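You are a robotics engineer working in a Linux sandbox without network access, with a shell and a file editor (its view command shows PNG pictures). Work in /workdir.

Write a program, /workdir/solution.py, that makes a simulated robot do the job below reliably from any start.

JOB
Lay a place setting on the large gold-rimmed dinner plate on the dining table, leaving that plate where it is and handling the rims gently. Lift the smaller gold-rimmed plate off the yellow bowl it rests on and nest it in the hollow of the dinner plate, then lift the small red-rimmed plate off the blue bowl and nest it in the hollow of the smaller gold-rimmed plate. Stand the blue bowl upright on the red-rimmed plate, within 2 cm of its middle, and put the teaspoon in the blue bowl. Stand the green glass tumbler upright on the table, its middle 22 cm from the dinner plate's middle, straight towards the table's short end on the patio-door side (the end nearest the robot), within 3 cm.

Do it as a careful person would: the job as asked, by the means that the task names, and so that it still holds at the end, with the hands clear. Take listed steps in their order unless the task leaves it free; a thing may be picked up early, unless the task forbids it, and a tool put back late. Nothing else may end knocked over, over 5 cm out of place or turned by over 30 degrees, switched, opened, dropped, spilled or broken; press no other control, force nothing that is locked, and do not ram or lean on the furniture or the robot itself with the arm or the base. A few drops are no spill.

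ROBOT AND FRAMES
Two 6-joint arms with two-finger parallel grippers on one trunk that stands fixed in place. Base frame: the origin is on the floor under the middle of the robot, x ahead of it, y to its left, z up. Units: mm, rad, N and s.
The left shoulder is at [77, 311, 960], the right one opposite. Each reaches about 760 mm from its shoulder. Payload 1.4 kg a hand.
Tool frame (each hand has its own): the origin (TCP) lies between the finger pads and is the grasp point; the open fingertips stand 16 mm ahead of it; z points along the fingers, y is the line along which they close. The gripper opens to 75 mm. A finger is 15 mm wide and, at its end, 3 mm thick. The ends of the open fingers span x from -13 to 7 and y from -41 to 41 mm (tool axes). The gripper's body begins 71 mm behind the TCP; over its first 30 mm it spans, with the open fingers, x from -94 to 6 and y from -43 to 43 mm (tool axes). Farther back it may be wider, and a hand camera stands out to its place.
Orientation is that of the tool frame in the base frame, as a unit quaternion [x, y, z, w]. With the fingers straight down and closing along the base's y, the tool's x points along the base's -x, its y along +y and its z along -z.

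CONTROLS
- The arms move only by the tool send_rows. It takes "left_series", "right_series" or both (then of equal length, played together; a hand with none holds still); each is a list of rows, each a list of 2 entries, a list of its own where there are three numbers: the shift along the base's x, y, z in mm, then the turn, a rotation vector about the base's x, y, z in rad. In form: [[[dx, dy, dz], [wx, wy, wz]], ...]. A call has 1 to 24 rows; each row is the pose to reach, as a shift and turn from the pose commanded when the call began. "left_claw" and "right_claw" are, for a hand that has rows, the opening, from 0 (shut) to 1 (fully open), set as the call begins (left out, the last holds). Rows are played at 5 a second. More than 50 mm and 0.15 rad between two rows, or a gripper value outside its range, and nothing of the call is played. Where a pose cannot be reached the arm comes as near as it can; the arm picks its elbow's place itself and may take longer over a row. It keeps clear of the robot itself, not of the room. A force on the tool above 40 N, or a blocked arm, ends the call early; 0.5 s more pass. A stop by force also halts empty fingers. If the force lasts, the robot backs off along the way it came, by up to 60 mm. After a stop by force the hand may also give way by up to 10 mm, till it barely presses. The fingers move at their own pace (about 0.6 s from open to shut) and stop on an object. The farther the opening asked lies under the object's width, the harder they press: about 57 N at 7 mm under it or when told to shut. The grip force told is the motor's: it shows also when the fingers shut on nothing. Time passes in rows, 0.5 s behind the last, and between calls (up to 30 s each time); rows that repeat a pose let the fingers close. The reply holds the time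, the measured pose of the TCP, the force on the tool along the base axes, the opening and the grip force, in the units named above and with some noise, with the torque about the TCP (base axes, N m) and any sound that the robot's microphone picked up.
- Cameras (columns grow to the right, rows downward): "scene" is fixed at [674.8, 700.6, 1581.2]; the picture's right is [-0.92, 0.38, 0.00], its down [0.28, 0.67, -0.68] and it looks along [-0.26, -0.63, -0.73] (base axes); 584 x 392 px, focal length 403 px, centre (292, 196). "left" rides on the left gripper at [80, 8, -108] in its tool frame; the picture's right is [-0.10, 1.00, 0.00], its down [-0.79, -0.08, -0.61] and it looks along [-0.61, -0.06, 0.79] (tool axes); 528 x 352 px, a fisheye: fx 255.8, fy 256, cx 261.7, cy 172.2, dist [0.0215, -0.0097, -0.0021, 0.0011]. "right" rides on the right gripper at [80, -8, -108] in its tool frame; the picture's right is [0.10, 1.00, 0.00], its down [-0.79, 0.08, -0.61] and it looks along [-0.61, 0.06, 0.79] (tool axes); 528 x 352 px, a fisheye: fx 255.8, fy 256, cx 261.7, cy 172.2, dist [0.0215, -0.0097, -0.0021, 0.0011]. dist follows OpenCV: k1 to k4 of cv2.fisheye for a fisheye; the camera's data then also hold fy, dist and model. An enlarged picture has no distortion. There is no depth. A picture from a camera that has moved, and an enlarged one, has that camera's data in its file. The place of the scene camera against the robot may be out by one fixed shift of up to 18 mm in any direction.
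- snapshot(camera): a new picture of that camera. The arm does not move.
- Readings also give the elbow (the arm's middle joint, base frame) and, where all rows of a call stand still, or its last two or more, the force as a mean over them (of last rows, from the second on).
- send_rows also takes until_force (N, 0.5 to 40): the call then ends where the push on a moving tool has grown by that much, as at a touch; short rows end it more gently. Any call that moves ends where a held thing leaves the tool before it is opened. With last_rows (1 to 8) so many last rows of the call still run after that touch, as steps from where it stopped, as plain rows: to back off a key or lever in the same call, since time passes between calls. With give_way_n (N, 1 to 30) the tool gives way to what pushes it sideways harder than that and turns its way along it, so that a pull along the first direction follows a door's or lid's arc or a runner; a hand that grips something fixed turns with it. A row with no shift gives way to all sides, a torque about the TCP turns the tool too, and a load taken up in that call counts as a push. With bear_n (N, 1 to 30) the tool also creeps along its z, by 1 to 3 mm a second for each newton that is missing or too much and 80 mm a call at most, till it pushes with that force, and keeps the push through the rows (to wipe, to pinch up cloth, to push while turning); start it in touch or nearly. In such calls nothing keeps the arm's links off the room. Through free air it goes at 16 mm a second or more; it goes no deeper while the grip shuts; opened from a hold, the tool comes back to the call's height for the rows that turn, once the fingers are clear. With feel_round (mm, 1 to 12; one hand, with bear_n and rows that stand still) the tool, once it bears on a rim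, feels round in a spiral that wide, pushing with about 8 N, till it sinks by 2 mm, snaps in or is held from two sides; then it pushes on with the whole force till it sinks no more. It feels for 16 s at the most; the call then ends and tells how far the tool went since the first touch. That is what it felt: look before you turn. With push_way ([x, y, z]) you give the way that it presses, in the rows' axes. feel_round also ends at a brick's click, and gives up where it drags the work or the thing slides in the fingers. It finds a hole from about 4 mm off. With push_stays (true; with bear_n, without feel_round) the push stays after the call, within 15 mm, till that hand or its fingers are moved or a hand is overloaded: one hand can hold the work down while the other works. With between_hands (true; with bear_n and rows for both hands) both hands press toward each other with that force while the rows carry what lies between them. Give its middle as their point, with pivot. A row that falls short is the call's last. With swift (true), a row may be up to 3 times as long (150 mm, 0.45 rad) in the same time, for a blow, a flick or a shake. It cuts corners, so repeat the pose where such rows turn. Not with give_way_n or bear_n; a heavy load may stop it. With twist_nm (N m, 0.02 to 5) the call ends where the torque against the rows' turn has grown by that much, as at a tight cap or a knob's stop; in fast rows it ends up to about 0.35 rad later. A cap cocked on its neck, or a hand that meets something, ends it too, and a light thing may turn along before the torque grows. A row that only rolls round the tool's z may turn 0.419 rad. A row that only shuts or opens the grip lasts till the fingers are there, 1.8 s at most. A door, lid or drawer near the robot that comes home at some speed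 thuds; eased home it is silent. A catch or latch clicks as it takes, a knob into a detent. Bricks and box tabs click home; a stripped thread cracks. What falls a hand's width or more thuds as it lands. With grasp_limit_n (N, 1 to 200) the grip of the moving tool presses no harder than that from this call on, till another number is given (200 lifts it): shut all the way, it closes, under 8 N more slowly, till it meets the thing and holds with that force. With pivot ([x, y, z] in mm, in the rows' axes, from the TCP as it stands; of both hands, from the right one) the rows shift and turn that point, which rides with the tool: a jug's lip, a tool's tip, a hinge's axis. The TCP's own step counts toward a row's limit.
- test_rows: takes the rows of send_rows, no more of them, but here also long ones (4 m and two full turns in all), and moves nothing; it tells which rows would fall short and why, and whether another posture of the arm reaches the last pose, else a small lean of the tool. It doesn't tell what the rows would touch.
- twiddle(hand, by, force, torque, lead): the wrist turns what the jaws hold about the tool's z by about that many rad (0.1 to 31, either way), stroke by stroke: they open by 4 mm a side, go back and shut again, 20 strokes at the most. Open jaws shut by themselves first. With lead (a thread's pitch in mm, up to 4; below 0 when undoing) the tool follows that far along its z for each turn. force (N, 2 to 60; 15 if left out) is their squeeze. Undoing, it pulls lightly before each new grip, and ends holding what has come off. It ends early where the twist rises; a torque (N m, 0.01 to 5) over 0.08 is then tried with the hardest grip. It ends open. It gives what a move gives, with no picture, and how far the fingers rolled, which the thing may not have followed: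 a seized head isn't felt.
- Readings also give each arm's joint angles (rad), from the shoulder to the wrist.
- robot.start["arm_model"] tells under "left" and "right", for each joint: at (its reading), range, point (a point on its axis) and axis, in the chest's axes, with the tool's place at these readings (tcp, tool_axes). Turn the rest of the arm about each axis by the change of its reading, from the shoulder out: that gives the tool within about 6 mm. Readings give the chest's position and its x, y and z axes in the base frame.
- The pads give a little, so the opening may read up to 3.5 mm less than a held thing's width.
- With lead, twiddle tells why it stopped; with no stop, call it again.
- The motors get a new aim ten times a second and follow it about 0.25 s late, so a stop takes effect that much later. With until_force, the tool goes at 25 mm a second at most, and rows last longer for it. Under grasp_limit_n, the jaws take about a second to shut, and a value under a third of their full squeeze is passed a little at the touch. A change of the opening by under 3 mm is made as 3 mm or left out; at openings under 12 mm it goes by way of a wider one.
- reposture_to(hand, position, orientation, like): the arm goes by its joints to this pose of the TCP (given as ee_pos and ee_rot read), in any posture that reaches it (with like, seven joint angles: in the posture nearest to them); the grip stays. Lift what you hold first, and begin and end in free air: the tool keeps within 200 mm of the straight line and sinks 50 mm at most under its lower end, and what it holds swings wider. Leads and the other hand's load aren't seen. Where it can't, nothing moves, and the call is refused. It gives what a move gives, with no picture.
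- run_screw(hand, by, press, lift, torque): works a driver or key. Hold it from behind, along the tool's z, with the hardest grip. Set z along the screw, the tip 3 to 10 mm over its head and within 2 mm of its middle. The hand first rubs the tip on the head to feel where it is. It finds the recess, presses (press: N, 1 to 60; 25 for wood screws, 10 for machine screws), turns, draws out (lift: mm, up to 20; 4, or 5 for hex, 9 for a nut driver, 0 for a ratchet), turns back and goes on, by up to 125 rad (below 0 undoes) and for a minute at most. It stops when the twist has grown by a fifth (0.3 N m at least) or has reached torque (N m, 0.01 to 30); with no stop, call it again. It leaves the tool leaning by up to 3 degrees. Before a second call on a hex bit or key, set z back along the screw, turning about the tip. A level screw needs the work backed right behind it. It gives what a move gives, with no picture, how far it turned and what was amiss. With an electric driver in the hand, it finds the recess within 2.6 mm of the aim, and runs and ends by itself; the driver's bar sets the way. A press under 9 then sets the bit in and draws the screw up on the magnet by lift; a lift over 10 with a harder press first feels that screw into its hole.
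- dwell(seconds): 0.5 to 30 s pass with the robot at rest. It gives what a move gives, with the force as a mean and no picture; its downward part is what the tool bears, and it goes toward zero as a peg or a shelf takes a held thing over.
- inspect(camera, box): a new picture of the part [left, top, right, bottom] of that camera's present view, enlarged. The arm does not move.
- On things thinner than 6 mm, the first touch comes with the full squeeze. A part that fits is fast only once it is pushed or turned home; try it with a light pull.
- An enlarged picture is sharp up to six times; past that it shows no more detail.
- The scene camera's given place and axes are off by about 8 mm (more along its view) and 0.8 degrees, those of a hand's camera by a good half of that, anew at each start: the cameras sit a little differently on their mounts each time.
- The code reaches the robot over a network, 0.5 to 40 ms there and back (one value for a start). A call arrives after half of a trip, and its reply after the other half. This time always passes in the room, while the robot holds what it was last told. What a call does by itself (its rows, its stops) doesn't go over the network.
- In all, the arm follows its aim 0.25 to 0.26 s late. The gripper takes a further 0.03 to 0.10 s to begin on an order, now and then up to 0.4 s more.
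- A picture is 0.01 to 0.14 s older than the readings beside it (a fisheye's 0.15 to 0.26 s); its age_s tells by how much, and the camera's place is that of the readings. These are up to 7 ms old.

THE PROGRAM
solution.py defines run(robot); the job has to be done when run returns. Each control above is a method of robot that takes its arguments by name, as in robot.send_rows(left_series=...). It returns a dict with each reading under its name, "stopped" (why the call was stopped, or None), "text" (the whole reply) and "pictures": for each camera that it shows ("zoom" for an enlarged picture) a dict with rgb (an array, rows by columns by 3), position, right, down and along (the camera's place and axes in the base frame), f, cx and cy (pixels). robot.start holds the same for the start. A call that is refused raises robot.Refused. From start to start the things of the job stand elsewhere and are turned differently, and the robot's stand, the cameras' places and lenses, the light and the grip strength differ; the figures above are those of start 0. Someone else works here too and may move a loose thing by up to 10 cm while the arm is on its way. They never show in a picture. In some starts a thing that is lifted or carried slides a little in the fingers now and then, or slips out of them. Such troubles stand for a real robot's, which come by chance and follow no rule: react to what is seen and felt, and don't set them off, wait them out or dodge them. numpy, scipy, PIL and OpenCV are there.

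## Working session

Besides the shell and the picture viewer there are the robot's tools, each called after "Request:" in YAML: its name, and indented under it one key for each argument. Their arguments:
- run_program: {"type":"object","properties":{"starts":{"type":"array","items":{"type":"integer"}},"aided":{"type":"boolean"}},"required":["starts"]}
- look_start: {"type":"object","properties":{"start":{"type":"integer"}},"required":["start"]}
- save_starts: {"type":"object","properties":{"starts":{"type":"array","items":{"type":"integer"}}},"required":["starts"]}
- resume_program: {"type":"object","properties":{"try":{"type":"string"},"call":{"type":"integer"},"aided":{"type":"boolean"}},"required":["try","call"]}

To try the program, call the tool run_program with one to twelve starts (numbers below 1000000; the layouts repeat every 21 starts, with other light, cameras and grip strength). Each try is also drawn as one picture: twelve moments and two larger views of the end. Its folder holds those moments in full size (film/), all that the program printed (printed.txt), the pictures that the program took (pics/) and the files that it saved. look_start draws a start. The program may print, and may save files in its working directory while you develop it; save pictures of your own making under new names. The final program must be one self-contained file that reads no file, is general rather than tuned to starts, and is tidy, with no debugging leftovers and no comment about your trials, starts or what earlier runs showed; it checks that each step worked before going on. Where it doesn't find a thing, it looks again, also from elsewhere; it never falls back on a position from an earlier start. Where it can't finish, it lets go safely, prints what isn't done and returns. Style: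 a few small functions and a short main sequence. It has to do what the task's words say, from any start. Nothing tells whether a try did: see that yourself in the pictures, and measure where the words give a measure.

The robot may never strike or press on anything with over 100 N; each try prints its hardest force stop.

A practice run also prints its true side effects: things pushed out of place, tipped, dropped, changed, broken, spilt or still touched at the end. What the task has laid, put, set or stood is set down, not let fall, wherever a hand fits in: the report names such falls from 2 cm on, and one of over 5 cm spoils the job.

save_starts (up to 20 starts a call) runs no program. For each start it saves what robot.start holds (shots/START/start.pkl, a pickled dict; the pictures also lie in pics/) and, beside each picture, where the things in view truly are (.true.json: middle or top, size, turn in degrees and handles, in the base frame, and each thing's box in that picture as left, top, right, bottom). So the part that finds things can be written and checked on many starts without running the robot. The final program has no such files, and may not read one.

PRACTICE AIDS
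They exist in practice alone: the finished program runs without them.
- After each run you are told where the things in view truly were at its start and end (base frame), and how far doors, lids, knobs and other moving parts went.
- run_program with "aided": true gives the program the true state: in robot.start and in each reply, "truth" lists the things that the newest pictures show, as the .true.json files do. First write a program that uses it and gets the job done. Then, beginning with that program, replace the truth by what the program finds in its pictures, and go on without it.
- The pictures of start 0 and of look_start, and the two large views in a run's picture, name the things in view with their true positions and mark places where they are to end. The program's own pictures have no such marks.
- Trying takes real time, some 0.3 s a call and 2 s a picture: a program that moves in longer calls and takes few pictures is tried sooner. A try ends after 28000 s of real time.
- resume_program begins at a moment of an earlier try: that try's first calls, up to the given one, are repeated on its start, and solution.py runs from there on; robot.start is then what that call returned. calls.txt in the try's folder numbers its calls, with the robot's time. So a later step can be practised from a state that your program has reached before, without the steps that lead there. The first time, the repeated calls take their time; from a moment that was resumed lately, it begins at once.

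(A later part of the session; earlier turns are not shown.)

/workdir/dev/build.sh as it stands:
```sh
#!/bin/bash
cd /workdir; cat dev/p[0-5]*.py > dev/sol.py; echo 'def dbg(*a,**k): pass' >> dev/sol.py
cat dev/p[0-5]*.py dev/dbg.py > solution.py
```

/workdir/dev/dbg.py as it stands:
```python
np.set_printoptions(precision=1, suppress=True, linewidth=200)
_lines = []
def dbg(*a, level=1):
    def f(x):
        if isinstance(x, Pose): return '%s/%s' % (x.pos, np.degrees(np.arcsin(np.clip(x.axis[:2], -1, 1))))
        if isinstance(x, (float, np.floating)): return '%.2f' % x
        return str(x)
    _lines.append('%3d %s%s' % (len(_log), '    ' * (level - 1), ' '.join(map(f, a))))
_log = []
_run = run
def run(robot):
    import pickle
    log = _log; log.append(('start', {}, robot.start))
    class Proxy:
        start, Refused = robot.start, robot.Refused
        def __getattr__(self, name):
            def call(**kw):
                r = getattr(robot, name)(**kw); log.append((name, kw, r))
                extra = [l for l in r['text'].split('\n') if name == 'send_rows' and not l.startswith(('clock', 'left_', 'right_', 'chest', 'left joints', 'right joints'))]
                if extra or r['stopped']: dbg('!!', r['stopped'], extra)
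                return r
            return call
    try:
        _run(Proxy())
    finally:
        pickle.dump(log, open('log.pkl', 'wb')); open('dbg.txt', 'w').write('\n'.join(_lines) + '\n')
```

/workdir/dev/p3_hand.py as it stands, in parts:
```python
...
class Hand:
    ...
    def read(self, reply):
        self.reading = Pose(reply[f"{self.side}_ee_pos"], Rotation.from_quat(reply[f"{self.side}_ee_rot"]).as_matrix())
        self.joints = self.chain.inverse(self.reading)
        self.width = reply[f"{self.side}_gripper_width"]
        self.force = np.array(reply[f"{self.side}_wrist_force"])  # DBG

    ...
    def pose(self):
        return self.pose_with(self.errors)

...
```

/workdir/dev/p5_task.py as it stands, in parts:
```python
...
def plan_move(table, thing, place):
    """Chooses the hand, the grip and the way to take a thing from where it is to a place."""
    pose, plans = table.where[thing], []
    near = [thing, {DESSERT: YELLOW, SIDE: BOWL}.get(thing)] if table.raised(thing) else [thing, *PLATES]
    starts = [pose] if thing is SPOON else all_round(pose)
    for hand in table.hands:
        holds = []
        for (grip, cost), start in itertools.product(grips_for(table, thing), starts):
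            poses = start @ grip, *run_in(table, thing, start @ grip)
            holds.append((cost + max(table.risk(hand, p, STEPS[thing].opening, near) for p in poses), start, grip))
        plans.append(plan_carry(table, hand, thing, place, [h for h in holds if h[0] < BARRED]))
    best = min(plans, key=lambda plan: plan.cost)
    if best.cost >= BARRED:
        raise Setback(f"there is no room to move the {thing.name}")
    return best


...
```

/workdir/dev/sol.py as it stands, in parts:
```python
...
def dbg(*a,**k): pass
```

```bash
cd /workdir; python3 - <<'E'
s=open('dev/p5_task.py').read()
s=s.replace('''        holds = []
''','''        holds, crossing = [], max(0, -hand.outward * pose.pos[1]) / 30
''').replace("holds.append((cost + max(","holds.append((cost + crossing + max(")
open('dev/p5_task.py','w').write(s)
E
dev/build.sh
```

```text
(no output)
```

Request:
run_program:
  starts: [0,4,13]
  aided: true

```text
start 0: the program ran to its end; ended at 194 s after 151 calls; force stops 0; side effects: none; picture: runs/008_start0/film.png
truly, at the start (base frame, mm): gold rimmed dessert plate middle [530.0, 320.0, 859.0], turned -180.0 degrees; gold rimmed dinner plate middle [614.0, 19.0, 781.0], turned 180.0 degrees; holiday side plate middle [530.0, -209.0, 834.0], turned -180.0 degrees; blue cereal bowl middle [530.0, -210.0, 802.0], turned -180.0 degrees; green juice tumbler middle [311.0, -146.0, 813.0], turned 94.0 degrees; teaspoon middle [357.0, 115.0, 773.0], turned -21.0 degrees; yellow latte bowl middle [530.0, 320.0, 810.0], turned -180.0 degrees; pewter centerpiece dish middle [520.0, 750.0, 810.0], turned -180.0 degrees
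truly, at the end (base frame, mm): gold rimmed dessert plate middle [530.0, 320.0, 859.0], turned -180.0 degrees; gold rimmed dinner plate middle [614.0, 19.0, 781.0], turned 180.0 degrees; holiday side plate middle [530.0, -209.0, 834.0], turned -180.0 degrees; blue cereal bowl middle [530.0, -210.0, 802.0], turned -180.0 degrees; green juice tumbler middle [311.0, -146.0, 813.0], turned 94.0 degrees; teaspoon middle [357.0, 115.0, 773.0], turned -21.0 degrees; yellow latte bowl middle [530.0, 320.0, 810.0], turned -180.0 degrees
Setback with the smaller gold-rimmed plate: the smaller gold-rimmed plate is not in the fingers
Setback with the smaller gold-rimmed plate: the smaller gold-rimmed plate is not in the fingers
Setback with the smaller gold-rimmed plate: the smaller gold-rimmed plate is not in the fingers
Setback with the smaller gold-rimmed plate: the smaller gold-rimmed plate is not in the fingers
Giving up, as the smaller gold-rimmed plate would not go to its place. Not in place: smaller gold-rimmed plate, red-rimmed plate, blue bowl, teaspoon, green tumbler.

start 4: the program crashed; ended at 285 s after 244 calls; force stops 0; side effects: juice tumbler is still touched; picture: runs/008_start4/film.png
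truly, at the start (base frame, mm): gold rimmed dessert plate middle [530.0, 220.0, 859.0], turned -180.0 degrees; gold rimmed dinner plate middle [523.0, -80.0, 781.0], turned 180.0 degrees; holiday side plate middle [530.0, -309.0, 834.0], turned -180.0 degrees; blue cereal bowl middle [530.0, -310.0, 802.0], turned -180.0 degrees; green juice tumbler middle [306.0, -137.0, 813.0], turned -107.0 degrees; teaspoon middle [303.0, 49.0, 773.0], turned -68.0 degrees; yellow latte bowl middle [530.0, 220.0, 810.0], turned -180.0 degrees; pewter centerpiece dish middle [520.0, 650.0, 810.0], turned -180.0 degrees; red ceramic tree middle [830.0, 250.0, 880.0], turned -180.0 degrees
truly, at the end (base frame, mm): gold rimmed dessert plate middle [526.0, -80.0, 782.0], turned 138.0 degrees; gold rimmed dinner plate middle [523.0, -80.0, 781.0], turned -180.0 degrees; holiday side plate middle [526.0, -81.0, 785.0], turned -160.0 degrees; blue cereal bowl middle [532.0, -79.0, 813.0], turned 174.0 degrees; green juice tumbler middle [524.0, -304.0, 813.0], turned -112.0 degrees; teaspoon middle [533.0, -53.0, 821.0], turned -91.0 degrees; yellow latte bowl middle [530.0, 220.0, 810.0], turned -179.0 degrees
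Giving up, as row 1 steps farther than a row can; nothing moved. Not in place: green tumbler.
Traceback (most recent call last):
  File "solution.py", line 1069, in run
    put_in_place(table, to_do[0])
    ~~~~~~~~~~~~^^^^^^^^^^^^^^^^^
  File "solution.py", line 1053, in put_in_place
    (lay_plate if thing in PLATES else set_down)(table, thing, plan)
    ~~~~~~~~~~~~~~~~~~~~~~~~~~~~~~~~~~~~~~~~~~~~^^^^^^^^^^^^^^^^^^^^
  File "solution.py", line 1013, in set_down
    hand.grip(STEPS[thing].opening)
    ~~~~~~~~~^^^^^^^^^^^^^^^^^^^^^^
  File "solution.py", line 589, in grip
    self.follow([self.joints] * 4, opening, **options)
    ~~~~~~~~~~~^^^^^^^^^^^^^^^^^^^^^^^^^^^^^^^^^^^^^^^
  File "solution.py", line 550, in follow
    reply = self.robot.send_rows(**{f"{self.side}_series": rows}, **options)
  File "solution.py", line 1092, in call
    r = getattr(robot, name)(**kw); log.append((name, kw, r))
Refused: row 1 steps farther than a row can; nothing moved

During handling of the above exception, another exception occurred:

Traceback (most recent call last):
  File "solution.py", line 1098, in run
    _run(Proxy())
    ~~~~^^^^^^^^^
  File "solution.py", line 1074, in run
    let_go(table)
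    ~~~~~~^^^^^^^
  File "solution.py", line 1027, in let_go
    hand.glide(hand.pose.backed(40), pace=8)
    ~~~~~~~~~~^^^^^^^^^^^^^^^^^^^^^^^^^^^^^^
  File "solution.py", line 567, in glide
    self.follow([self.joints_for(start.towards(goal, part)) for part in eased(rows)], **options)
    ~~~~~~~~~~~^^^^^^^^^^^^^^^^^^^^^^^^^^^^^^^^^^^^^^^^^^^^^^^^^^^^^^^^^^^^^^^^^^^^^^^^^^^^^^^^^
  File "solution.py", line 550, in follow
    reply = self.robot.send_rows(**{f"{self.side}_series": rows}, **options)
  File "solution.py", line 1092, in call
    r = getattr(robot, name)(**kw); log.append((name, kw, r))
Refused: row 1 steps farther than a row can; nothing moved

start 13: the program ran to its end; ended at 297 s after 255 calls; force stops 0; side effects: none; picture: runs/008_start13/film.png
truly, at the start (base frame, mm): gold rimmed dessert plate middle [530.0, 320.0, 859.0], turned -180.0 degrees; gold rimmed dinner plate middle [525.0, 56.0, 781.0], turned 180.0 degrees; holiday side plate middle [530.0, -209.0, 834.0], turned -180.0 degrees; blue cereal bowl middle [530.0, -210.0, 802.0], turned -180.0 degrees; green juice tumbler middle [312.0, -79.0, 813.0], turned -96.0 degrees; teaspoon middle [316.0, 204.0, 773.0], turned -72.0 degrees; pewter centerpiece dish middle [520.0, 750.0, 810.0], turned -180.0 degrees; yellow latte bowl middle [530.0, 320.0, 810.0], turned -180.0 degrees
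truly, at the end (base frame, mm): gold rimmed dessert plate middle [528.0, 54.0, 782.0], turned -179.0 degrees; gold rimmed dinner plate middle [525.0, 56.0, 781.0], turned -180.0 degrees; holiday side plate middle [530.0, 56.0, 785.0], turned -177.0 degrees; blue cereal bowl middle [538.0, 60.0, 813.0], turned -173.0 degrees; green juice tumbler middle [529.0, -166.0, 813.0], turned -96.0 degrees; teaspoon middle [556.0, 81.0, 822.0], turned -128.0 degrees; yellow latte bowl middle [530.0, 320.0, 810.0], turned -180.0 degrees
The place is laid.
```

```bash
cd /workdir; wc -l dev/p*.py; awk '$1<=62' runs/008_start0/dbg.txt | cut -c1-200; awk '$1>=226' runs/008_start4/dbg.txt | cut -c1-250
```

```text
   62 dev/p0_head.py
   88 dev/p1_geom.py
  277 dev/p2_vision.py
  170 dev/p3_hand.py
  169 dev/p4_table.py
  308 dev/p5_task.py
 1074 total
  2         go [-8.7 -6.   0.8] [-1.5  2.1  0.1] [-1.5 -2.5 -2.7] 75.00
  5         go [-4.7 -0.2  2.8] [-0.   0.8  0.1] [-1.7 -0.3 -2.5] 75.00
  7     find dinner plate [613.6  17.7 769.8]/[ 0.  -0.1] 1.00
  8     find dinner plate [613.6  18.3 770.5]/[-0.1 -0. ] 1.00
  9 platter [530. 740. 770.]/[0. 0.]
 10     find smaller gold-rimmed plate [531.9 320.1 849.9]/[ 0.1 -0. ] 1.00
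 11     find smaller gold-rimmed plate [532.  320.6 850.9]/[-0.  0.] 1.00
 12     find red-rimmed plate [ 526.3 -215.3  822.4]/[-0.4 -0.9] 0.83
 13     find red-rimmed plate [ 527.3 -209.9  826.4]/[-0.2  0.5] 1.00
 15 mount left [-1.4 -1.5  3.8] 0.95
 16     find dinner plate [613.6  18.3 770. ]/[ 0. -0.] 1.00
 16     find dinner plate [576.7  20.5 805. ]/[-2.3 -2.7] 0.53
 16     learn left miss [ 37.   -2.3 -35. ] [-2.7  2.3] seen 0.53 sd [2.5 1.4 2.4] chi 7.87
 16         errors [ 42.    6.  -28.1] [ 0.3  0.7  0.5  0.4  2.9 -2.3]
 17     find smaller gold-rimmed plate [532.1 320.7 851. ]/[-0.  0.] 1.00
 17     find smaller gold-rimmed plate [566.2 307.5 810.3]/[0.3 3.2] 0.81
 17     learn left miss [-34.1  13.2  40.7] [ 3.2 -0.4] seen 0.81 sd [1.  0.8 1.1] chi 230.12
 19 mount left [-1.4 -1.4  3.8] 0.98
 20     find dinner plate [613.6  18.3 770. ]/[-0.  0.] 1.00
 20     find dinner plate [629.1   9.6 748. ]/[-2.3  6. ] 0.48
 20     learn left miss [-15.4   8.7  22. ] [6.  2.3] seen 0.48 sd [4.7 1.8 2. ] chi 60.09
 21     find smaller gold-rimmed plate [532.1 320.7 851. ]/[ 0. -0.] 1.00
 21     find smaller gold-rimmed plate [561.9 304.5 806.6]/[0.8 3.4] 1.00
 21     learn left miss [-29.9  16.1  44.4] [ 3.4 -0.8] seen 1.00 sd [1.1 0.8 1. ] chi 83.33
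 23 mount left [-1.4 -1.3  3.7] 0.98
 24     find dinner plate [613.6  18.3 770. ]/[0. 0.] 1.00
 24     find dinner plate [573.1  36.  771.4]/[-0.3 10.5] 0.36
 25     find smaller gold-rimmed plate [532.1 320.7 851. ]/[-0.  0.] 1.00
 25     find smaller gold-rimmed plate [555.7 305.7 801.5]/[1.7 3.6] 1.00
 25     learn left miss [-23.7  15.   49.4] [ 3.6 -1.7] seen 1.00 sd [1.4 1.  1.2] chi 61.40
 27 mount left [-1.3 -1.3  3.7] 0.98
 28     find dinner plate [613.6  18.3 770. ]/[ 0. -0.] 1.00
 28     find dinner plate [662.5  11.7 757.8]/[-0.7  2.2] 0.69
 28     learn left miss [-48.9   6.6  12.2] [2.2 0.7] seen 0.69 sd [4.4 5.2 4.3] chi 31.83
 29     find smaller gold-rimmed plate [532.  320.6 850.9]/[-0.  0.] 1.00
 29     find smaller gold-rimmed plate [574.8 314.2 821.1]/[-1.   2.8] 0.91
 29     learn left miss [-42.8   6.4  29.8] [2.8 1. ] seen 0.91 sd [1.5 0.8 1.3] chi 57.25
 32 mount right [ 1.1 -4.2  5.9] 0.97
 33     find dinner plate [613.6  18.3 770. ]/[0. 0.] 1.00
 33     find dinner plate [622.3  18.5 776.4]/[-0.1 -1.4] 0.65
 33     learn right miss [-8.6 -0.2 -6.3] [-1.4  0.1] seen 0.65 sd [7.6 3.8 5.7] chi 0.23
 33         errors [-4.3  5.6 -0.3] [ 0.1  0.   0.   0.4  1.1 -0.7]
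 34     find red-rimmed plate [ 527.3 -209.9  826.4]/[-0.2  0.5] 1.00
 34     find red-rimmed plate [ 523.5 -208.2  824.9]/[-0.3  0.3] 0.88
 34     learn right miss [ 3.8 -1.6  1.5] [-0.2  0.1] seen 0.88 sd [1.1 0.8 1.1] chi 0.48
 34         errors [0.2 1.7 1.2] [ 0.2  0.   0.   0.6  1.2 -1.7]
 36 mount right [ 1.1 -4.1  6. ] 0.94
 37     find dinner plate [613.6  18.3 770. ]/[ 0. -0.] 1.00
 37     find dinner plate [613.3  17.8 770.8]/[ 0.1 -0.3] 0.84
 37     learn right miss [ 0.4  0.5 -0.7] [-0.3 -0.1] seen 0.84 sd [1.9 1.  1.5] chi 0.50
 37         errors [-0.3  3.3  1.1] [ 0.1  0.1 -0.   0.5  1.3 -2. ]
 38     find red-rimmed plate [ 527.4 -209.8  826.5]/[-0.2  0.5] 1.00
 38     find red-rimmed plate [ 527.7 -209.4  824.9]/[-0.3  0.4] 0.79
 38     learn right miss [-0.3 -0.4  1.5] [-0.1  0.1] seen 0.79 sd [1.  0.7 1. ] chi 0.75
 38         errors [0.1 3.6 1.7] [ 0.   0.  -0.   0.7  1.3 -2.2]
 41     find green tumbler [ 308.  -145.9  769.8]/[ 0. -0.] 1.00
 42     find green tumbler [ 308.4 -144.7  770.5]/[-0. -0.] 0.97
 43     find smaller gold-rimmed plate [532.  320.6 850.8]/[-0.  0.] 1.00
 44     find red-rimmed plate [ 527.3 -209.8  826.5]/[-0.2  0.5] 1.00
 45     find dinner plate [613.6  18.3 770. ]/[-0. -0.] 1.00
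 46     find smaller gold-rimmed plate [532.  320.6 850.9]/[-0.  0.] 1.00
 46 PLAN smaller gold-rimmed plate left 3.00 [(-20, 18), (-20, 18)] 880.90
 49     find smaller gold-rimmed plate [563.4 314.8 829.6]/[-1.3  1.5] 0.98
 49     learn left miss [-31.4   5.8  21.3] [1.5 1.3] seen 0.98 sd [1.  0.7 0.8] chi 50.65
 51     find smaller gold-rimmed plate [565.2 314.2 830.1]/[-1.4  1.4] 0.97
 51     learn left miss [-33.2   6.5  20.8] [1.3 1.4] seen 0.97 sd [1.1 0.7 0.9] chi 49.21
 53     find smaller gold-rimmed plate [566.6 314.  830. ]/[-1.4  1.4] 0.97
 53     learn left miss [-34.5   6.6  20.9] [1.4 1.4] seen 0.97 sd [1.1 0.7 0.9] chi 49.88
 54     find smaller gold-rimmed plate [532.1 320.7 851. ]/[-0.  0.] 1.00
 55         go [1.2 1.5 0.8] [ 0.4 -0.4 -0.2] [-0.9  1.3  3.5] 19.80
 56         go [-0.9 -1.   0.3] [-0.3  0.1  0. ] [-0.9 -3.3  0.9] 19.80
 57     find smaller gold-rimmed plate [532.  320.6 850.9]/[-0.  0.] 1.00
 58         go [-0.6 -0.8 -0.2] [-0.2  0.   0. ] [-3.2 -0.3  2.5] 19.80
 59 at dessert [ 530  320  859    0 -180] tip [458.8 344.1 858.6] pitch 18.05 w 19.80 F [-3.2 -0.3  2.5]
 61 shut dessert [ 530  320  859    0 -180] tip [460.1 344.2 857.3] pitch 18.08 w 0.00 F [-0.9  0.7 -0.4]
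 61 SETBACK the smaller gold-rimmed plate is not in the fingers
226         go [ 0.8 -0.1 -0.9] [ 0.  -0.2 -0.2] [ 0.1  1.5 -2.9] 54.70
227 lift tumbler [ 299 -140  825    0 -111] tip [ 287.  -112.9  845.4] pitch 70.15 w 54.70 F [ 0.1  1.5 -2.9]
228         go [-0.7 -0.4 -1.1] [-0.1  0.2  0.2] [ 1.9  1.1 -1. ] 54.70
229         go [0.6 1.9 0.2] [ 0.1 -0.2 -0. ] [-8.2  0.5 -2. ] 54.70
230 over tumbler [ 521 -305  824    1 -111] tip [ 505.5 -283.9  844.4] pitch 70.23 w 54.70 F [-8.2  0.5 -2. ]
231     find dinner plate [501.1 -66.2 769.8]/[0. 0.] 0.76
232         go [-0.4  1.3 -5.9] [0.  0.3 0. ] [-3.1 -0.3  3.3] 54.60
233         go [-0.8 -0.7 -5.8] [-0.   0.4 -0.1] [-1.  -0.5  4.8] 54.60
234         go [-1.2  0.8 -5.5] [0.1 0.4 0.4] [3.2 0.2 7.7] 54.60
235         go [-1.3  0.  -5.5] [-0.1  0.5  0. ] [-2.  -0.8  7.6] 54.60
236 low tumbler [ 523 -305  813    1 -111] tip [ 507.6 -282.   832.8] pitch 69.59 w 54.60 F [-2.  -0.8  7.6]
237         go [ -3.2  -1.7 -10.8] [-0.3  1.2 -0.1] [ 2.1 -0.6 11.3] 54.60
238         go [ -2.8   0.8 -10.5] [-0.2  1.3  0.2] [-2.4 -0.2 12.6] 54.60
239         go [ -2.8  -1.7 -10.2] [-0.3  1.2 -0.1] [-3.  -0.7 15.7] 54.60
240         go [-3.1  0.4 -9.5] [-0.1  1.1  0.1] [-3.2  0.8 18.8] 54.60
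241         go [ 0.   0.2 -3.9] [0. 0. 0.] [-5.   0.5 19.1] 54.50
242         go [-0.2 -0.2 -7.6] [0. 0. 0.] [-3.  -0.3 21.3] 54.50
243 touch tumbler [ 524 -304  813    2 -112] tip [ 509.8 -282.1  830.4] pitch 69.08 w 54.50 F [-3.  -0.3 21.3]
```

```bash
cd /workdir; cat > dev/d.sh <<'E'
#!/bin/bash
# d.sh run from to [level]
awk -v a=${2:-0} -v b=${3:-9999} '$1>=a && $1<=b' /workdir/runs/$1/dbg.txt | { case ${4:-1} in 1) grep -v '^....    ';; l) grep -v '^....    [ f]';; 2) grep -v '^....        ';; *) cat;; esac; } | tr -s ' ' | cut -c1-190
E
chmod +x dev/d.sh; dev/d.sh 008_start4 30 227 l
```

```text
 30 learn right miss [ 1.6 -0.5 1.1] [-0.2 0.2] seen 0.87 sd [1. 0.8 1. ] chi 1.71
 37 PLAN smaller gold-rimmed plate left 5.12 [(10, 18), (-30, 18)] 880.42
 41 learn left miss [ 1.1 -2.6 1.5] [-0.6 -0.1] seen 0.76 sd [1.8 0.8 1. ] chi 0.65
 45 at dessert [ 530 220 859 0 -180] tip [438.5 223.5 858. ] pitch 18.32 w 20.30 F [-2.1 0.6 2.4]
 47 shut dessert [531 216 862 3 179] tip [441.8 220.1 861.2] pitch 17.54 w 2.80 F [-2.5 -0.2 2. ]
 51 lift dessert [527 223 885 5 179] tip [437.2 225.8 887.2] pitch 18.11 w 2.80 F [ 0.6 -0.7 -6.7]
 52 held [513.8 235.8 879.5]/[ 0.2 -0.5] [512.6 238.3 876.5]/[ 0.1 -4.5] tip [23.7 2.1 -5.1]
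 58 over dessert [524 -81 878 2 139] tip [435.5 -25.2 889.1] pitch 19.57 w 2.80 F [ 0.2 0.8 -8.4]
 60 held [500.4 -65.1 876.6]/[ 0.5 -0.8] [501.6 -67.2 869.5]/[ 1.2 -1.3] tip [21.2 3.4 0.6]
 62 low dessert [524 -81 807 7 139] tip [437.1 -26.1 825.5] pitch 25.15 w 2.80 F [-2.7 1.8 2.4]
 63 held [501.4 -66.8 798.4]/[ 6. -4.2] [501. -66.9 799.6]/[ 5.9 -4.2] tip [21.7 3.8 -0.5]
 67 touch dessert [525 -80 789 7 139] tip [437.4 -25.6 806. ] pitch 25.36 w 2.80 F [-2.5 2.1 1.7]
 69 open dessert [524 -80 785 2 139] tip [435.3 -24.3 798.7] pitch 26.85 w 12.90 F [-1.4 2.8 0.9]
 71 flat dessert [526 -81 783 0 138] tip [436.9 -24.2 792.9] pitch 28.24 w 12.70 F [-4.4 3.5 4.7]
 73 out dessert [527 -81 782 0 138] tip [409.5 -6.6 801.2] pitch 28.00 w 12.70 F [ 3. -2.2 -2.7]
 79 RESULT smaller gold-rimmed plate [ 3.5 -1. -0.2] 0.01
 84 PLAN red-rimmed plate left 18.52 [(-70, 18), (-50, 18)] 876.43
 88 learn left miss [-1.3 2.6 -8.8] [0.7 0.8] seen 0.68 sd [0.7 1.1 0.8] chi 1.50
 93 at side [ 530 -309 834 0 -180] tip [ 482. -228.7 835.4] pitch 17.37 w 18.30 F [-6.9 7.9 4.7]
 95 shut side [ 529 -309 835 1 180] tip [ 482.5 -229.6 837.1] pitch 17.30 w 2.70 F [-0.5 1.3 2.1]
 99 lift side [ 527 -309 880 1 180] tip [ 483.5 -226.9 884.9] pitch 17.47 w 2.70 F [ 3.2 -3.3 -4. ]
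100 held [ 504.2 -294.7 876.5]/[-0.2 0.5] [ 499.7 -295.6 872.2]/[-0.9 0.9] tip [15.2 8.7 -1.4]
103 over side [ 526 -80 891 0 -160] tip [464.7 -8.4 893.4] pitch 18.76 w 2.70 F [ 5.9 -2.8 -5.8]
105 held [503.1 -67.4 879.3]/[0.4 0.1] [504.4 -65.7 883.6]/[0.2 0.3] tip [15.7 6.6 -5.3]
108 low side [ 529 -81 809 6 -160] tip [467.4 -11.1 817.7] pitch 24.86 w 2.70 F [ 0.1 0.5 -4. ]
109 held [506.1 -67.3 800.5]/[ 3.8 -4.7] [506.6 -66.2 801.3]/[ 3.6 -4.6] tip [16.2 5.5 -5.9]
113 touch side [ 528 -82 792 6 -160] tip [466.6 -11.8 800.1] pitch 25.14 w 2.70 F [-2.2 1.2 1.9]
115 open side [ 526 -81 788 3 -160] tip [465.8 -10.3 796.5] pitch 25.85 w 12.70 F [-0.9 0.7 1.3]
117 flat side [ 527 -82 786 0 -161] tip [465.6 -11.9 790.5] pitch 27.96 w 12.60 F [-0.9 1.8 0.5]
119 out side [ 526 -81 785 0 -160] tip [441.6 15.4 795.6] pitch 29.25 w 12.70 F [ 0.7 -1.7 -2.9]
124 RESULT red-rimmed plate [-0.3 0.4 -0.6] 0.01
129 PLAN blue bowl right 5.02 [(9, 73), (10, 73)] 832.14
132 learn right miss [-2.3 1. 3.3] [ 0.7 -0.2] seen 0.69 sd [0.9 0.9 0.8] chi 3.07
138 at blue [ 527 -307 802 0 180] tip [ 436.7 -307.9 816.5] pitch 72.68 w 24.50 F [-1.5 -0.4 2.8]
140 shut blue [ 526 -312 802 1 174] tip [ 436.8 -306.7 815.8] pitch 72.59 w 4.80 F [-1.3 -1.2 0.9]
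144 lift blue [ 523 -312 862 1 175] tip [ 435.4 -307.3 876.9] pitch 72.82 w 4.80 F [ 0. 0.4 -4.2]
145 held [ 499.6 -292.1 832.8]/[-0.2 0.2] [ 494.6 -299.9 830. ]/[-0.1 0.9] tip [ 12.4 2.3 -16.5]
148 over blue [527 -79 865 0 175] tip [444. -72.7 881.5] pitch 72.48 w 4.80 F [-5.4 -3.8 -3.7]
150 held [503.2 -63.6 834.7]/[-0. -1.] [504.8 -64.7 833.9]/[ 0.3 -0.1] tip [ 10.5 3. -16.3]
153 held [504.7 -66.3 795.5]/[ 0. -0.4] [503.7 -64.4 795.1]/[ 0.2 -0.3] tip [ 11. 0.9 -16. ]
154 low blue [526 -78 827 0 175] tip [443.6 -74.3 842.7] pitch 72.13 w 4.80 F [0.2 0.8 0.6]
160 touch blue [532 -79 814 1 174] tip [448.8 -74.3 828.6] pitch 71.00 w 4.80 F [0. 0.5 2.5]
162 open blue [532 -79 813 0 174] tip [447.6 -74.1 826.6] pitch 71.04 w 23.80 F [-1.2 -0.6 1.1]
164 out blue [532 -79 813 0 174] tip [423.6 -81.6 894.8] pitch 71.32 w 23.80 F [ 4.3 2.4 -1.2]
168 RESULT blue bowl [6.7 1.9 0.2] 0.14
174 PLAN teaspoon right 26.75 [(110, 80), (90, 45)] 897.85
177 learn right miss [ 5.4 -6.6 -0. ] [0. 0.] seen 0.71 sd [15.9 35.1 46.1] chi 2.31
186 at spoon [303 49 773 0 -68] tip [287. 51.8 775.4] pitch 80.43 w 27.60 F [1.1 2.4 4.5]
188 shut spoon [299 57 774 1 -68] tip [288.1 52.3 775.6] pitch 80.30 w 7.10 F [-1.2 -0.6 3.7]
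190 lift spoon [298 57 894 1 -68] tip [287.5 53.1 896.5] pitch 80.27 w 7.10 F [ 1.9 2.5 -1.5]
193 over spoon [530 -41 901 36 -88] tip [510.6 -48.8 890. ] pitch 45.39 w 7.10 F [-5.7 -1.1 -1.3]
195 learn right miss [-0.6 6.6 -0.7] [ 0.4 -0.3] seen 0.64 sd [0.7 0.8 0.7] chi 2.00
197 low spoon [533 -45 849 36 -88] tip [511.1 -47.4 837.1] pitch 45.10 w 7.10 F [5. 1.4 1.7]
201 touch spoon [531 -46 834 36 -89] tip [508.9 -48.2 821.8] pitch 45.17 w 7.10 F [ 1. -0.2 1.9]
203 open spoon [533 -53 821 35 -91] tip [508.8 -48.1 821.1] pitch 45.09 w 28.10 F [-3.3 -0.9 1.3]
205 out spoon [533 -53 821 35 -91] tip [507.5 -48.8 891.9] pitch 45.32 w 28.10 F [-0.8 0.4 -1.9]
214 PLAN green tumbler right 4.33 [(40, 70), (40, 70)] 801.23
216 learn right miss [-2.1 -6.8 7. ] [-0. 0.] seen 0.57 sd [27.6 26.8 46.2] chi 0.74
222 at tumbler [ 306 -137 813 0 -107] tip [ 287.6 -111.6 815.4] pitch 69.77 w 75.00 F [0.5 0. 2.2]
224 shut tumbler [ 305 -136 813 1 -107] tip [ 285.8 -112.5 813.9] pitch 69.95 w 55.20 F [ 0.4 -0.5 0.9]
227 lift tumbler [ 299 -140 825 0 -111] tip [ 287. -112.9 845.4] pitch 70.15 w 54.70 F [ 0.1 1.5 -2.9]
```

```bash
cd /workdir; dev/d.sh 008_start13 30 300 l
```

```text
 30 learn right miss [ 1.2 -0.3 1.9] [-0.1 -0. ] seen 1.00 sd [0.9 0.7 0.9] chi 1.55
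 37 PLAN smaller gold-rimmed plate left 3.00 [(-20, 18), (-20, 18)] 880.89
 40 learn left miss [ 0.6 -3.7 0.1] [-0.4 0.3] seen 0.94 sd [1. 0.7 0.8] chi 0.64
 44 at dessert [ 530 320 859 0 -180] tip [416.3 344.6 857.7] pitch 18.23 w 20.20 F [-3.2 -0.5 4.6]
 46 shut dessert [ 530 321 861 2 -180] tip [418.6 345.4 860.8] pitch 17.53 w 2.90 F [-1.5 -0.1 1.8]
 50 lift dessert [ 527 320 883 1 -179] tip [415.7 344.7 885.7] pitch 18.54 w 2.90 F [ 2. 1.1 -5.7]
 51 held [489.6 322.6 877.5]/[0.6 0.1] [486.6 321.2 874.9]/[-0.3 1.5] tip [25.5 -1.9 -4.8]
 56 over dessert [526 53 879 2 180] tip [411.8 81.1 888.9] pitch 20.42 w 2.90 F [-0.3 1.6 -7.2]
 58 held [482. 57.1 875.7]/[ 1. -0.5] [485.9 54.2 871.1]/[ 1.5 -1.2] tip [20.6 -0.4 -1.3]
 63 low dessert [ 525 56 798 8 -180] tip [410.2 83.3 815.1] pitch 26.20 w 2.90 F [-0.1 0.8 1.1]
 64 held [482.4 57.5 789.4]/[ 6.9 -3.1] [483.2 58. 789.4]/[ 7.1 -2.9] tip [19.9 -1.2 -1.6]
 70 touch dessert [ 526 55 789 6 -180] tip [412.1 84.3 802.8] pitch 25.49 w 2.90 F [-1.2 0.4 2.5]
 72 open dessert [ 525 56 783 1 -180] tip [408.7 85.7 794.2] pitch 27.21 w 13.00 F [-0.5 0. 1.7]
 74 flat dessert [ 528 54 783 0 -179] tip [410.2 82.1 792.6] pitch 27.83 w 12.60 F [-1.9 2.7 -0.5]
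 76 out dessert [ 528 54 782 0 -180] tip [379.2 95. 800.7] pitch 28.33 w 13.00 F [ 1.4 -0.6 -3.3]
 82 RESULT smaller gold-rimmed plate [ 3.3 -1.7 0.1] 0.02
 87 PLAN red-rimmed plate right 5.81 [(40, 18), (40, 18)] 876.81
 90 learn right miss [1.2 2.7 5.2] [ 0.5 -0.8] seen 0.95 sd [1. 0.8 0.8] chi 4.03
 94 at side [ 530 -209 834 0 -180] tip [ 434.2 -250.6 835.7] pitch 18.26 w 18.00 F [-3.2 0.4 2.5]
 96 shut side [ 529 -209 835 2 -179] tip [ 436.9 -250.6 838.2] pitch 17.75 w 3.60 F [-1.3 0.5 1.8]
 99 lift side [ 526 -208 880 2 -179] tip [ 433.3 -250.4 885.8] pitch 18.32 w 3.60 F [ 1.5 -1.8 -3.4]
100 held [ 490.1 -208.3 876.5]/[0.1 0.4] [ 485.1 -207.2 871.1]/[-0.6 1.6] tip [17.4 -0.4 -1.2]
104 over side [ 530 55 873 3 -175] tip [435.2 9.5 887.4] pitch 18.83 w 2.90 F [-2.9 -1. -0.5]
106 held [486.6 53. 872.1]/[1.1 0.4] [490.5 54.9 865.9]/[-0.3 3.3] tip [12.8 -0.4 4. ]
109 low side [ 532 52 807 8 -176] tip [436.3 11.1 829.6] pitch 25.19 w 2.90 F [-2.2 -1.3 0. ]
110 held [488.9 55.2 800.2]/[5.9 5.8] [491.9 51.6 800.1]/[6.1 5.8] tip [12.7 4.3 3.9]
113 touch side [ 531 57 794 7 -176] tip [435. 14.6 814.2] pitch 25.03 w 2.90 F [-1.3 -0.7 2. ]
115 open side [ 530 55 789 4 -176] tip [433.7 13.7 810. ] pitch 25.63 w 13.00 F [-0.1 0. 0.5]
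117 flat side [ 530 57 786 0 -177] tip [430.6 15.5 800.9] pitch 27.92 w 12.60 F [-5.7 -3.6 4.2]
119 out side [ 530 56 785 0 -177] tip [403.5 -9.4 804. ] pitch 29.18 w 13.00 F [ 1.9 0.9 -3.9]
125 RESULT red-rimmed plate [ 1.7 1.6 -0.3] 0.01
130 PLAN blue bowl right 5.03 [(28, 73), (30, 73)] 832.76
132 learn right miss [-2.3 -3.6 0.2] [-0.2 -0.2] seen 0.88 sd [0.9 0.8 0.8] chi 2.57
137 at blue [ 529 -209 802 0 -178] tip [ 430.2 -237. 816.6] pitch 72.85 w 23.80 F [-1.6 0. 1.7]
139 shut blue [ 524 -206 803 2 -173] tip [ 432.5 -236.5 816.6] pitch 72.38 w 2.90 F [-0.7 -0.5 0.3]
142 lift blue [ 518 -208 858 2 -173] tip [ 427.5 -238.4 875.2] pitch 73.67 w 2.50 F [-2.3 0.3 -4.7]
143 held [ 486. -209.2 830.1]/[0.2 1. ] [ 478.8 -208.4 827. ]/[-0.7 2. ] tip [ 12.3 -1.5 -15.8]
146 over blue [ 525 53 859 2 -173] tip [434.4 23.2 881. ] pitch 74.22 w 2.50 F [-7.8 -5.1 -4.1]
148 held [484.2 54.5 832.2]/[0.9 0.5] [485. 53.1 827.4]/[0.8 1.5] tip [ 11.8 -0.7 -11.5]
152 held [491.6 58.6 797.5]/[-0. -0.3] [489. 60.3 796.9]/[ 0.1 -0.3] tip [ 13. -3.5 -11. ]
153 low blue [ 530 59 829 1 -173] tip [439.8 27.4 849.3] pitch 72.45 w 2.50 F [-0.7 -1.8 -2.7]
159 touch blue [ 537 59 815 2 -173] tip [447.1 28.9 833.1] pitch 70.72 w 2.50 F [4.7 2.7 1.7]
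161 open blue [ 538 60 813 0 -173] tip [444.6 28.3 829.9] pitch 71.07 w 23.80 F [-2.3 -1.8 0.2]
163 out blue [ 538 60 813 0 -173] tip [424.3 12.5 897.1] pitch 71.61 w 23.80 F [ 5.6 3.7 -1.7]
167 RESULT blue bowl [ 7.4 4.1 -0.9] 0.11
173 PLAN teaspoon left 28.69 [(-72, 60), (0, 70)] 904.85
176 learn left miss [0.5 3.1 0. ] [-0. -0.] seen 0.76 sd [ 4. 1.8 59.9] chi 0.75
187 at spoon [316 204 773 0 -72] tip [279.4 193.1 774. ] pitch 59.21 w 27.70 F [-3.8 4.8 13.4]
189 shut spoon [318 204 773 0 -72] tip [279.4 192.4 774.6] pitch 58.81 w 7.60 F [1.9 3.7 2. ]
191 lift spoon [314 204 908 1 -72] tip [276.9 192.4 908.8] pitch 60.26 w 7.60 F [-0.1 1.2 -3.4]
194 over spoon [ 548 80 905 46 -121] tip [502.4 72.8 897.6] pitch 70.09 w 7.60 F [-10.8 5.1 -2.8]
196 learn left miss [-0.5 -0.8 -0.5] [ 0.1 -0.1] seen 0.82 sd [0.8 0.8 0.8] chi 0.10
198 low spoon [ 550 80 851 46 -120] tip [503.7 73.4 842.6] pitch 70.09 w 7.60 F [-0.6 -1.8 1.7]
205 touch spoon [ 550 80 839 46 -120] tip [503.9 72.5 831.1] pitch 69.90 w 7.60 F [-0.5 -0.8 1.5]
207 open spoon [ 556 81 822 35 -128] tip [503.7 72.6 830. ] pitch 69.90 w 27.70 F [ 0.3 -0.3 0. ]
209 out spoon [ 556 81 822 35 -128] tip [502.4 73.5 900.8] pitch 70.36 w 27.70 F [-2.6 1.2 -1.8]
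218 PLAN green tumbler right 3.00 [(80, 70), (80, 70)] 800.13
221 learn right miss [-4.1 -9.4 -3.5] [-0. 0.] seen 0.69 sd [ 6.9 39.7 44.6] chi 3.35
226 at tumbler [312 -79 813 0 -96] tip [269.9 -69.4 807.9] pitch 70.21 w 74.90 F [ 0.5 -0.9 1.7]
228 shut tumbler [311 -79 813 1 -96] tip [269.1 -71.6 804.6] pitch 70.57 w 54.70 F [-3. -2.9 0.8]
231 lift tumbler [311 -74 853 1 -95] tip [270.6 -67.5 845.7] pitch 69.54 w 54.70 F [ 3.8 4.1 -3.3]
234 over tumbler [ 528 -166 851 1 -95] tip [ 486.8 -158. 843.9] pitch 69.56 w 54.70 F [-8.8 -0.9 -2. ]
237 low tumbler [ 528 -167 836 1 -96] tip [ 486.8 -156.3 828.8] pitch 69.81 w 54.70 F [-0.3 0.1 0.8]
245 touch tumbler [ 528 -167 813 1 -96] tip [ 486.5 -156.1 805.3] pitch 69.61 w 54.70 F [2.5 1.3 3.6]
247 open tumbler [ 529 -166 813 0 -96] tip [ 487.1 -155.7 803.6] pitch 69.60 w 74.90 F [ 1.2 -0.1 0.5]
249 out tumbler [ 529 -166 813 0 -96] tip [ 481.1 -181.1 871.1] pitch 69.81 w 74.90 F [-2.6 -0.5 -2.7]
256 RESULT green tumbler [ 2.8 -1.5 -0.6] 0.01
```

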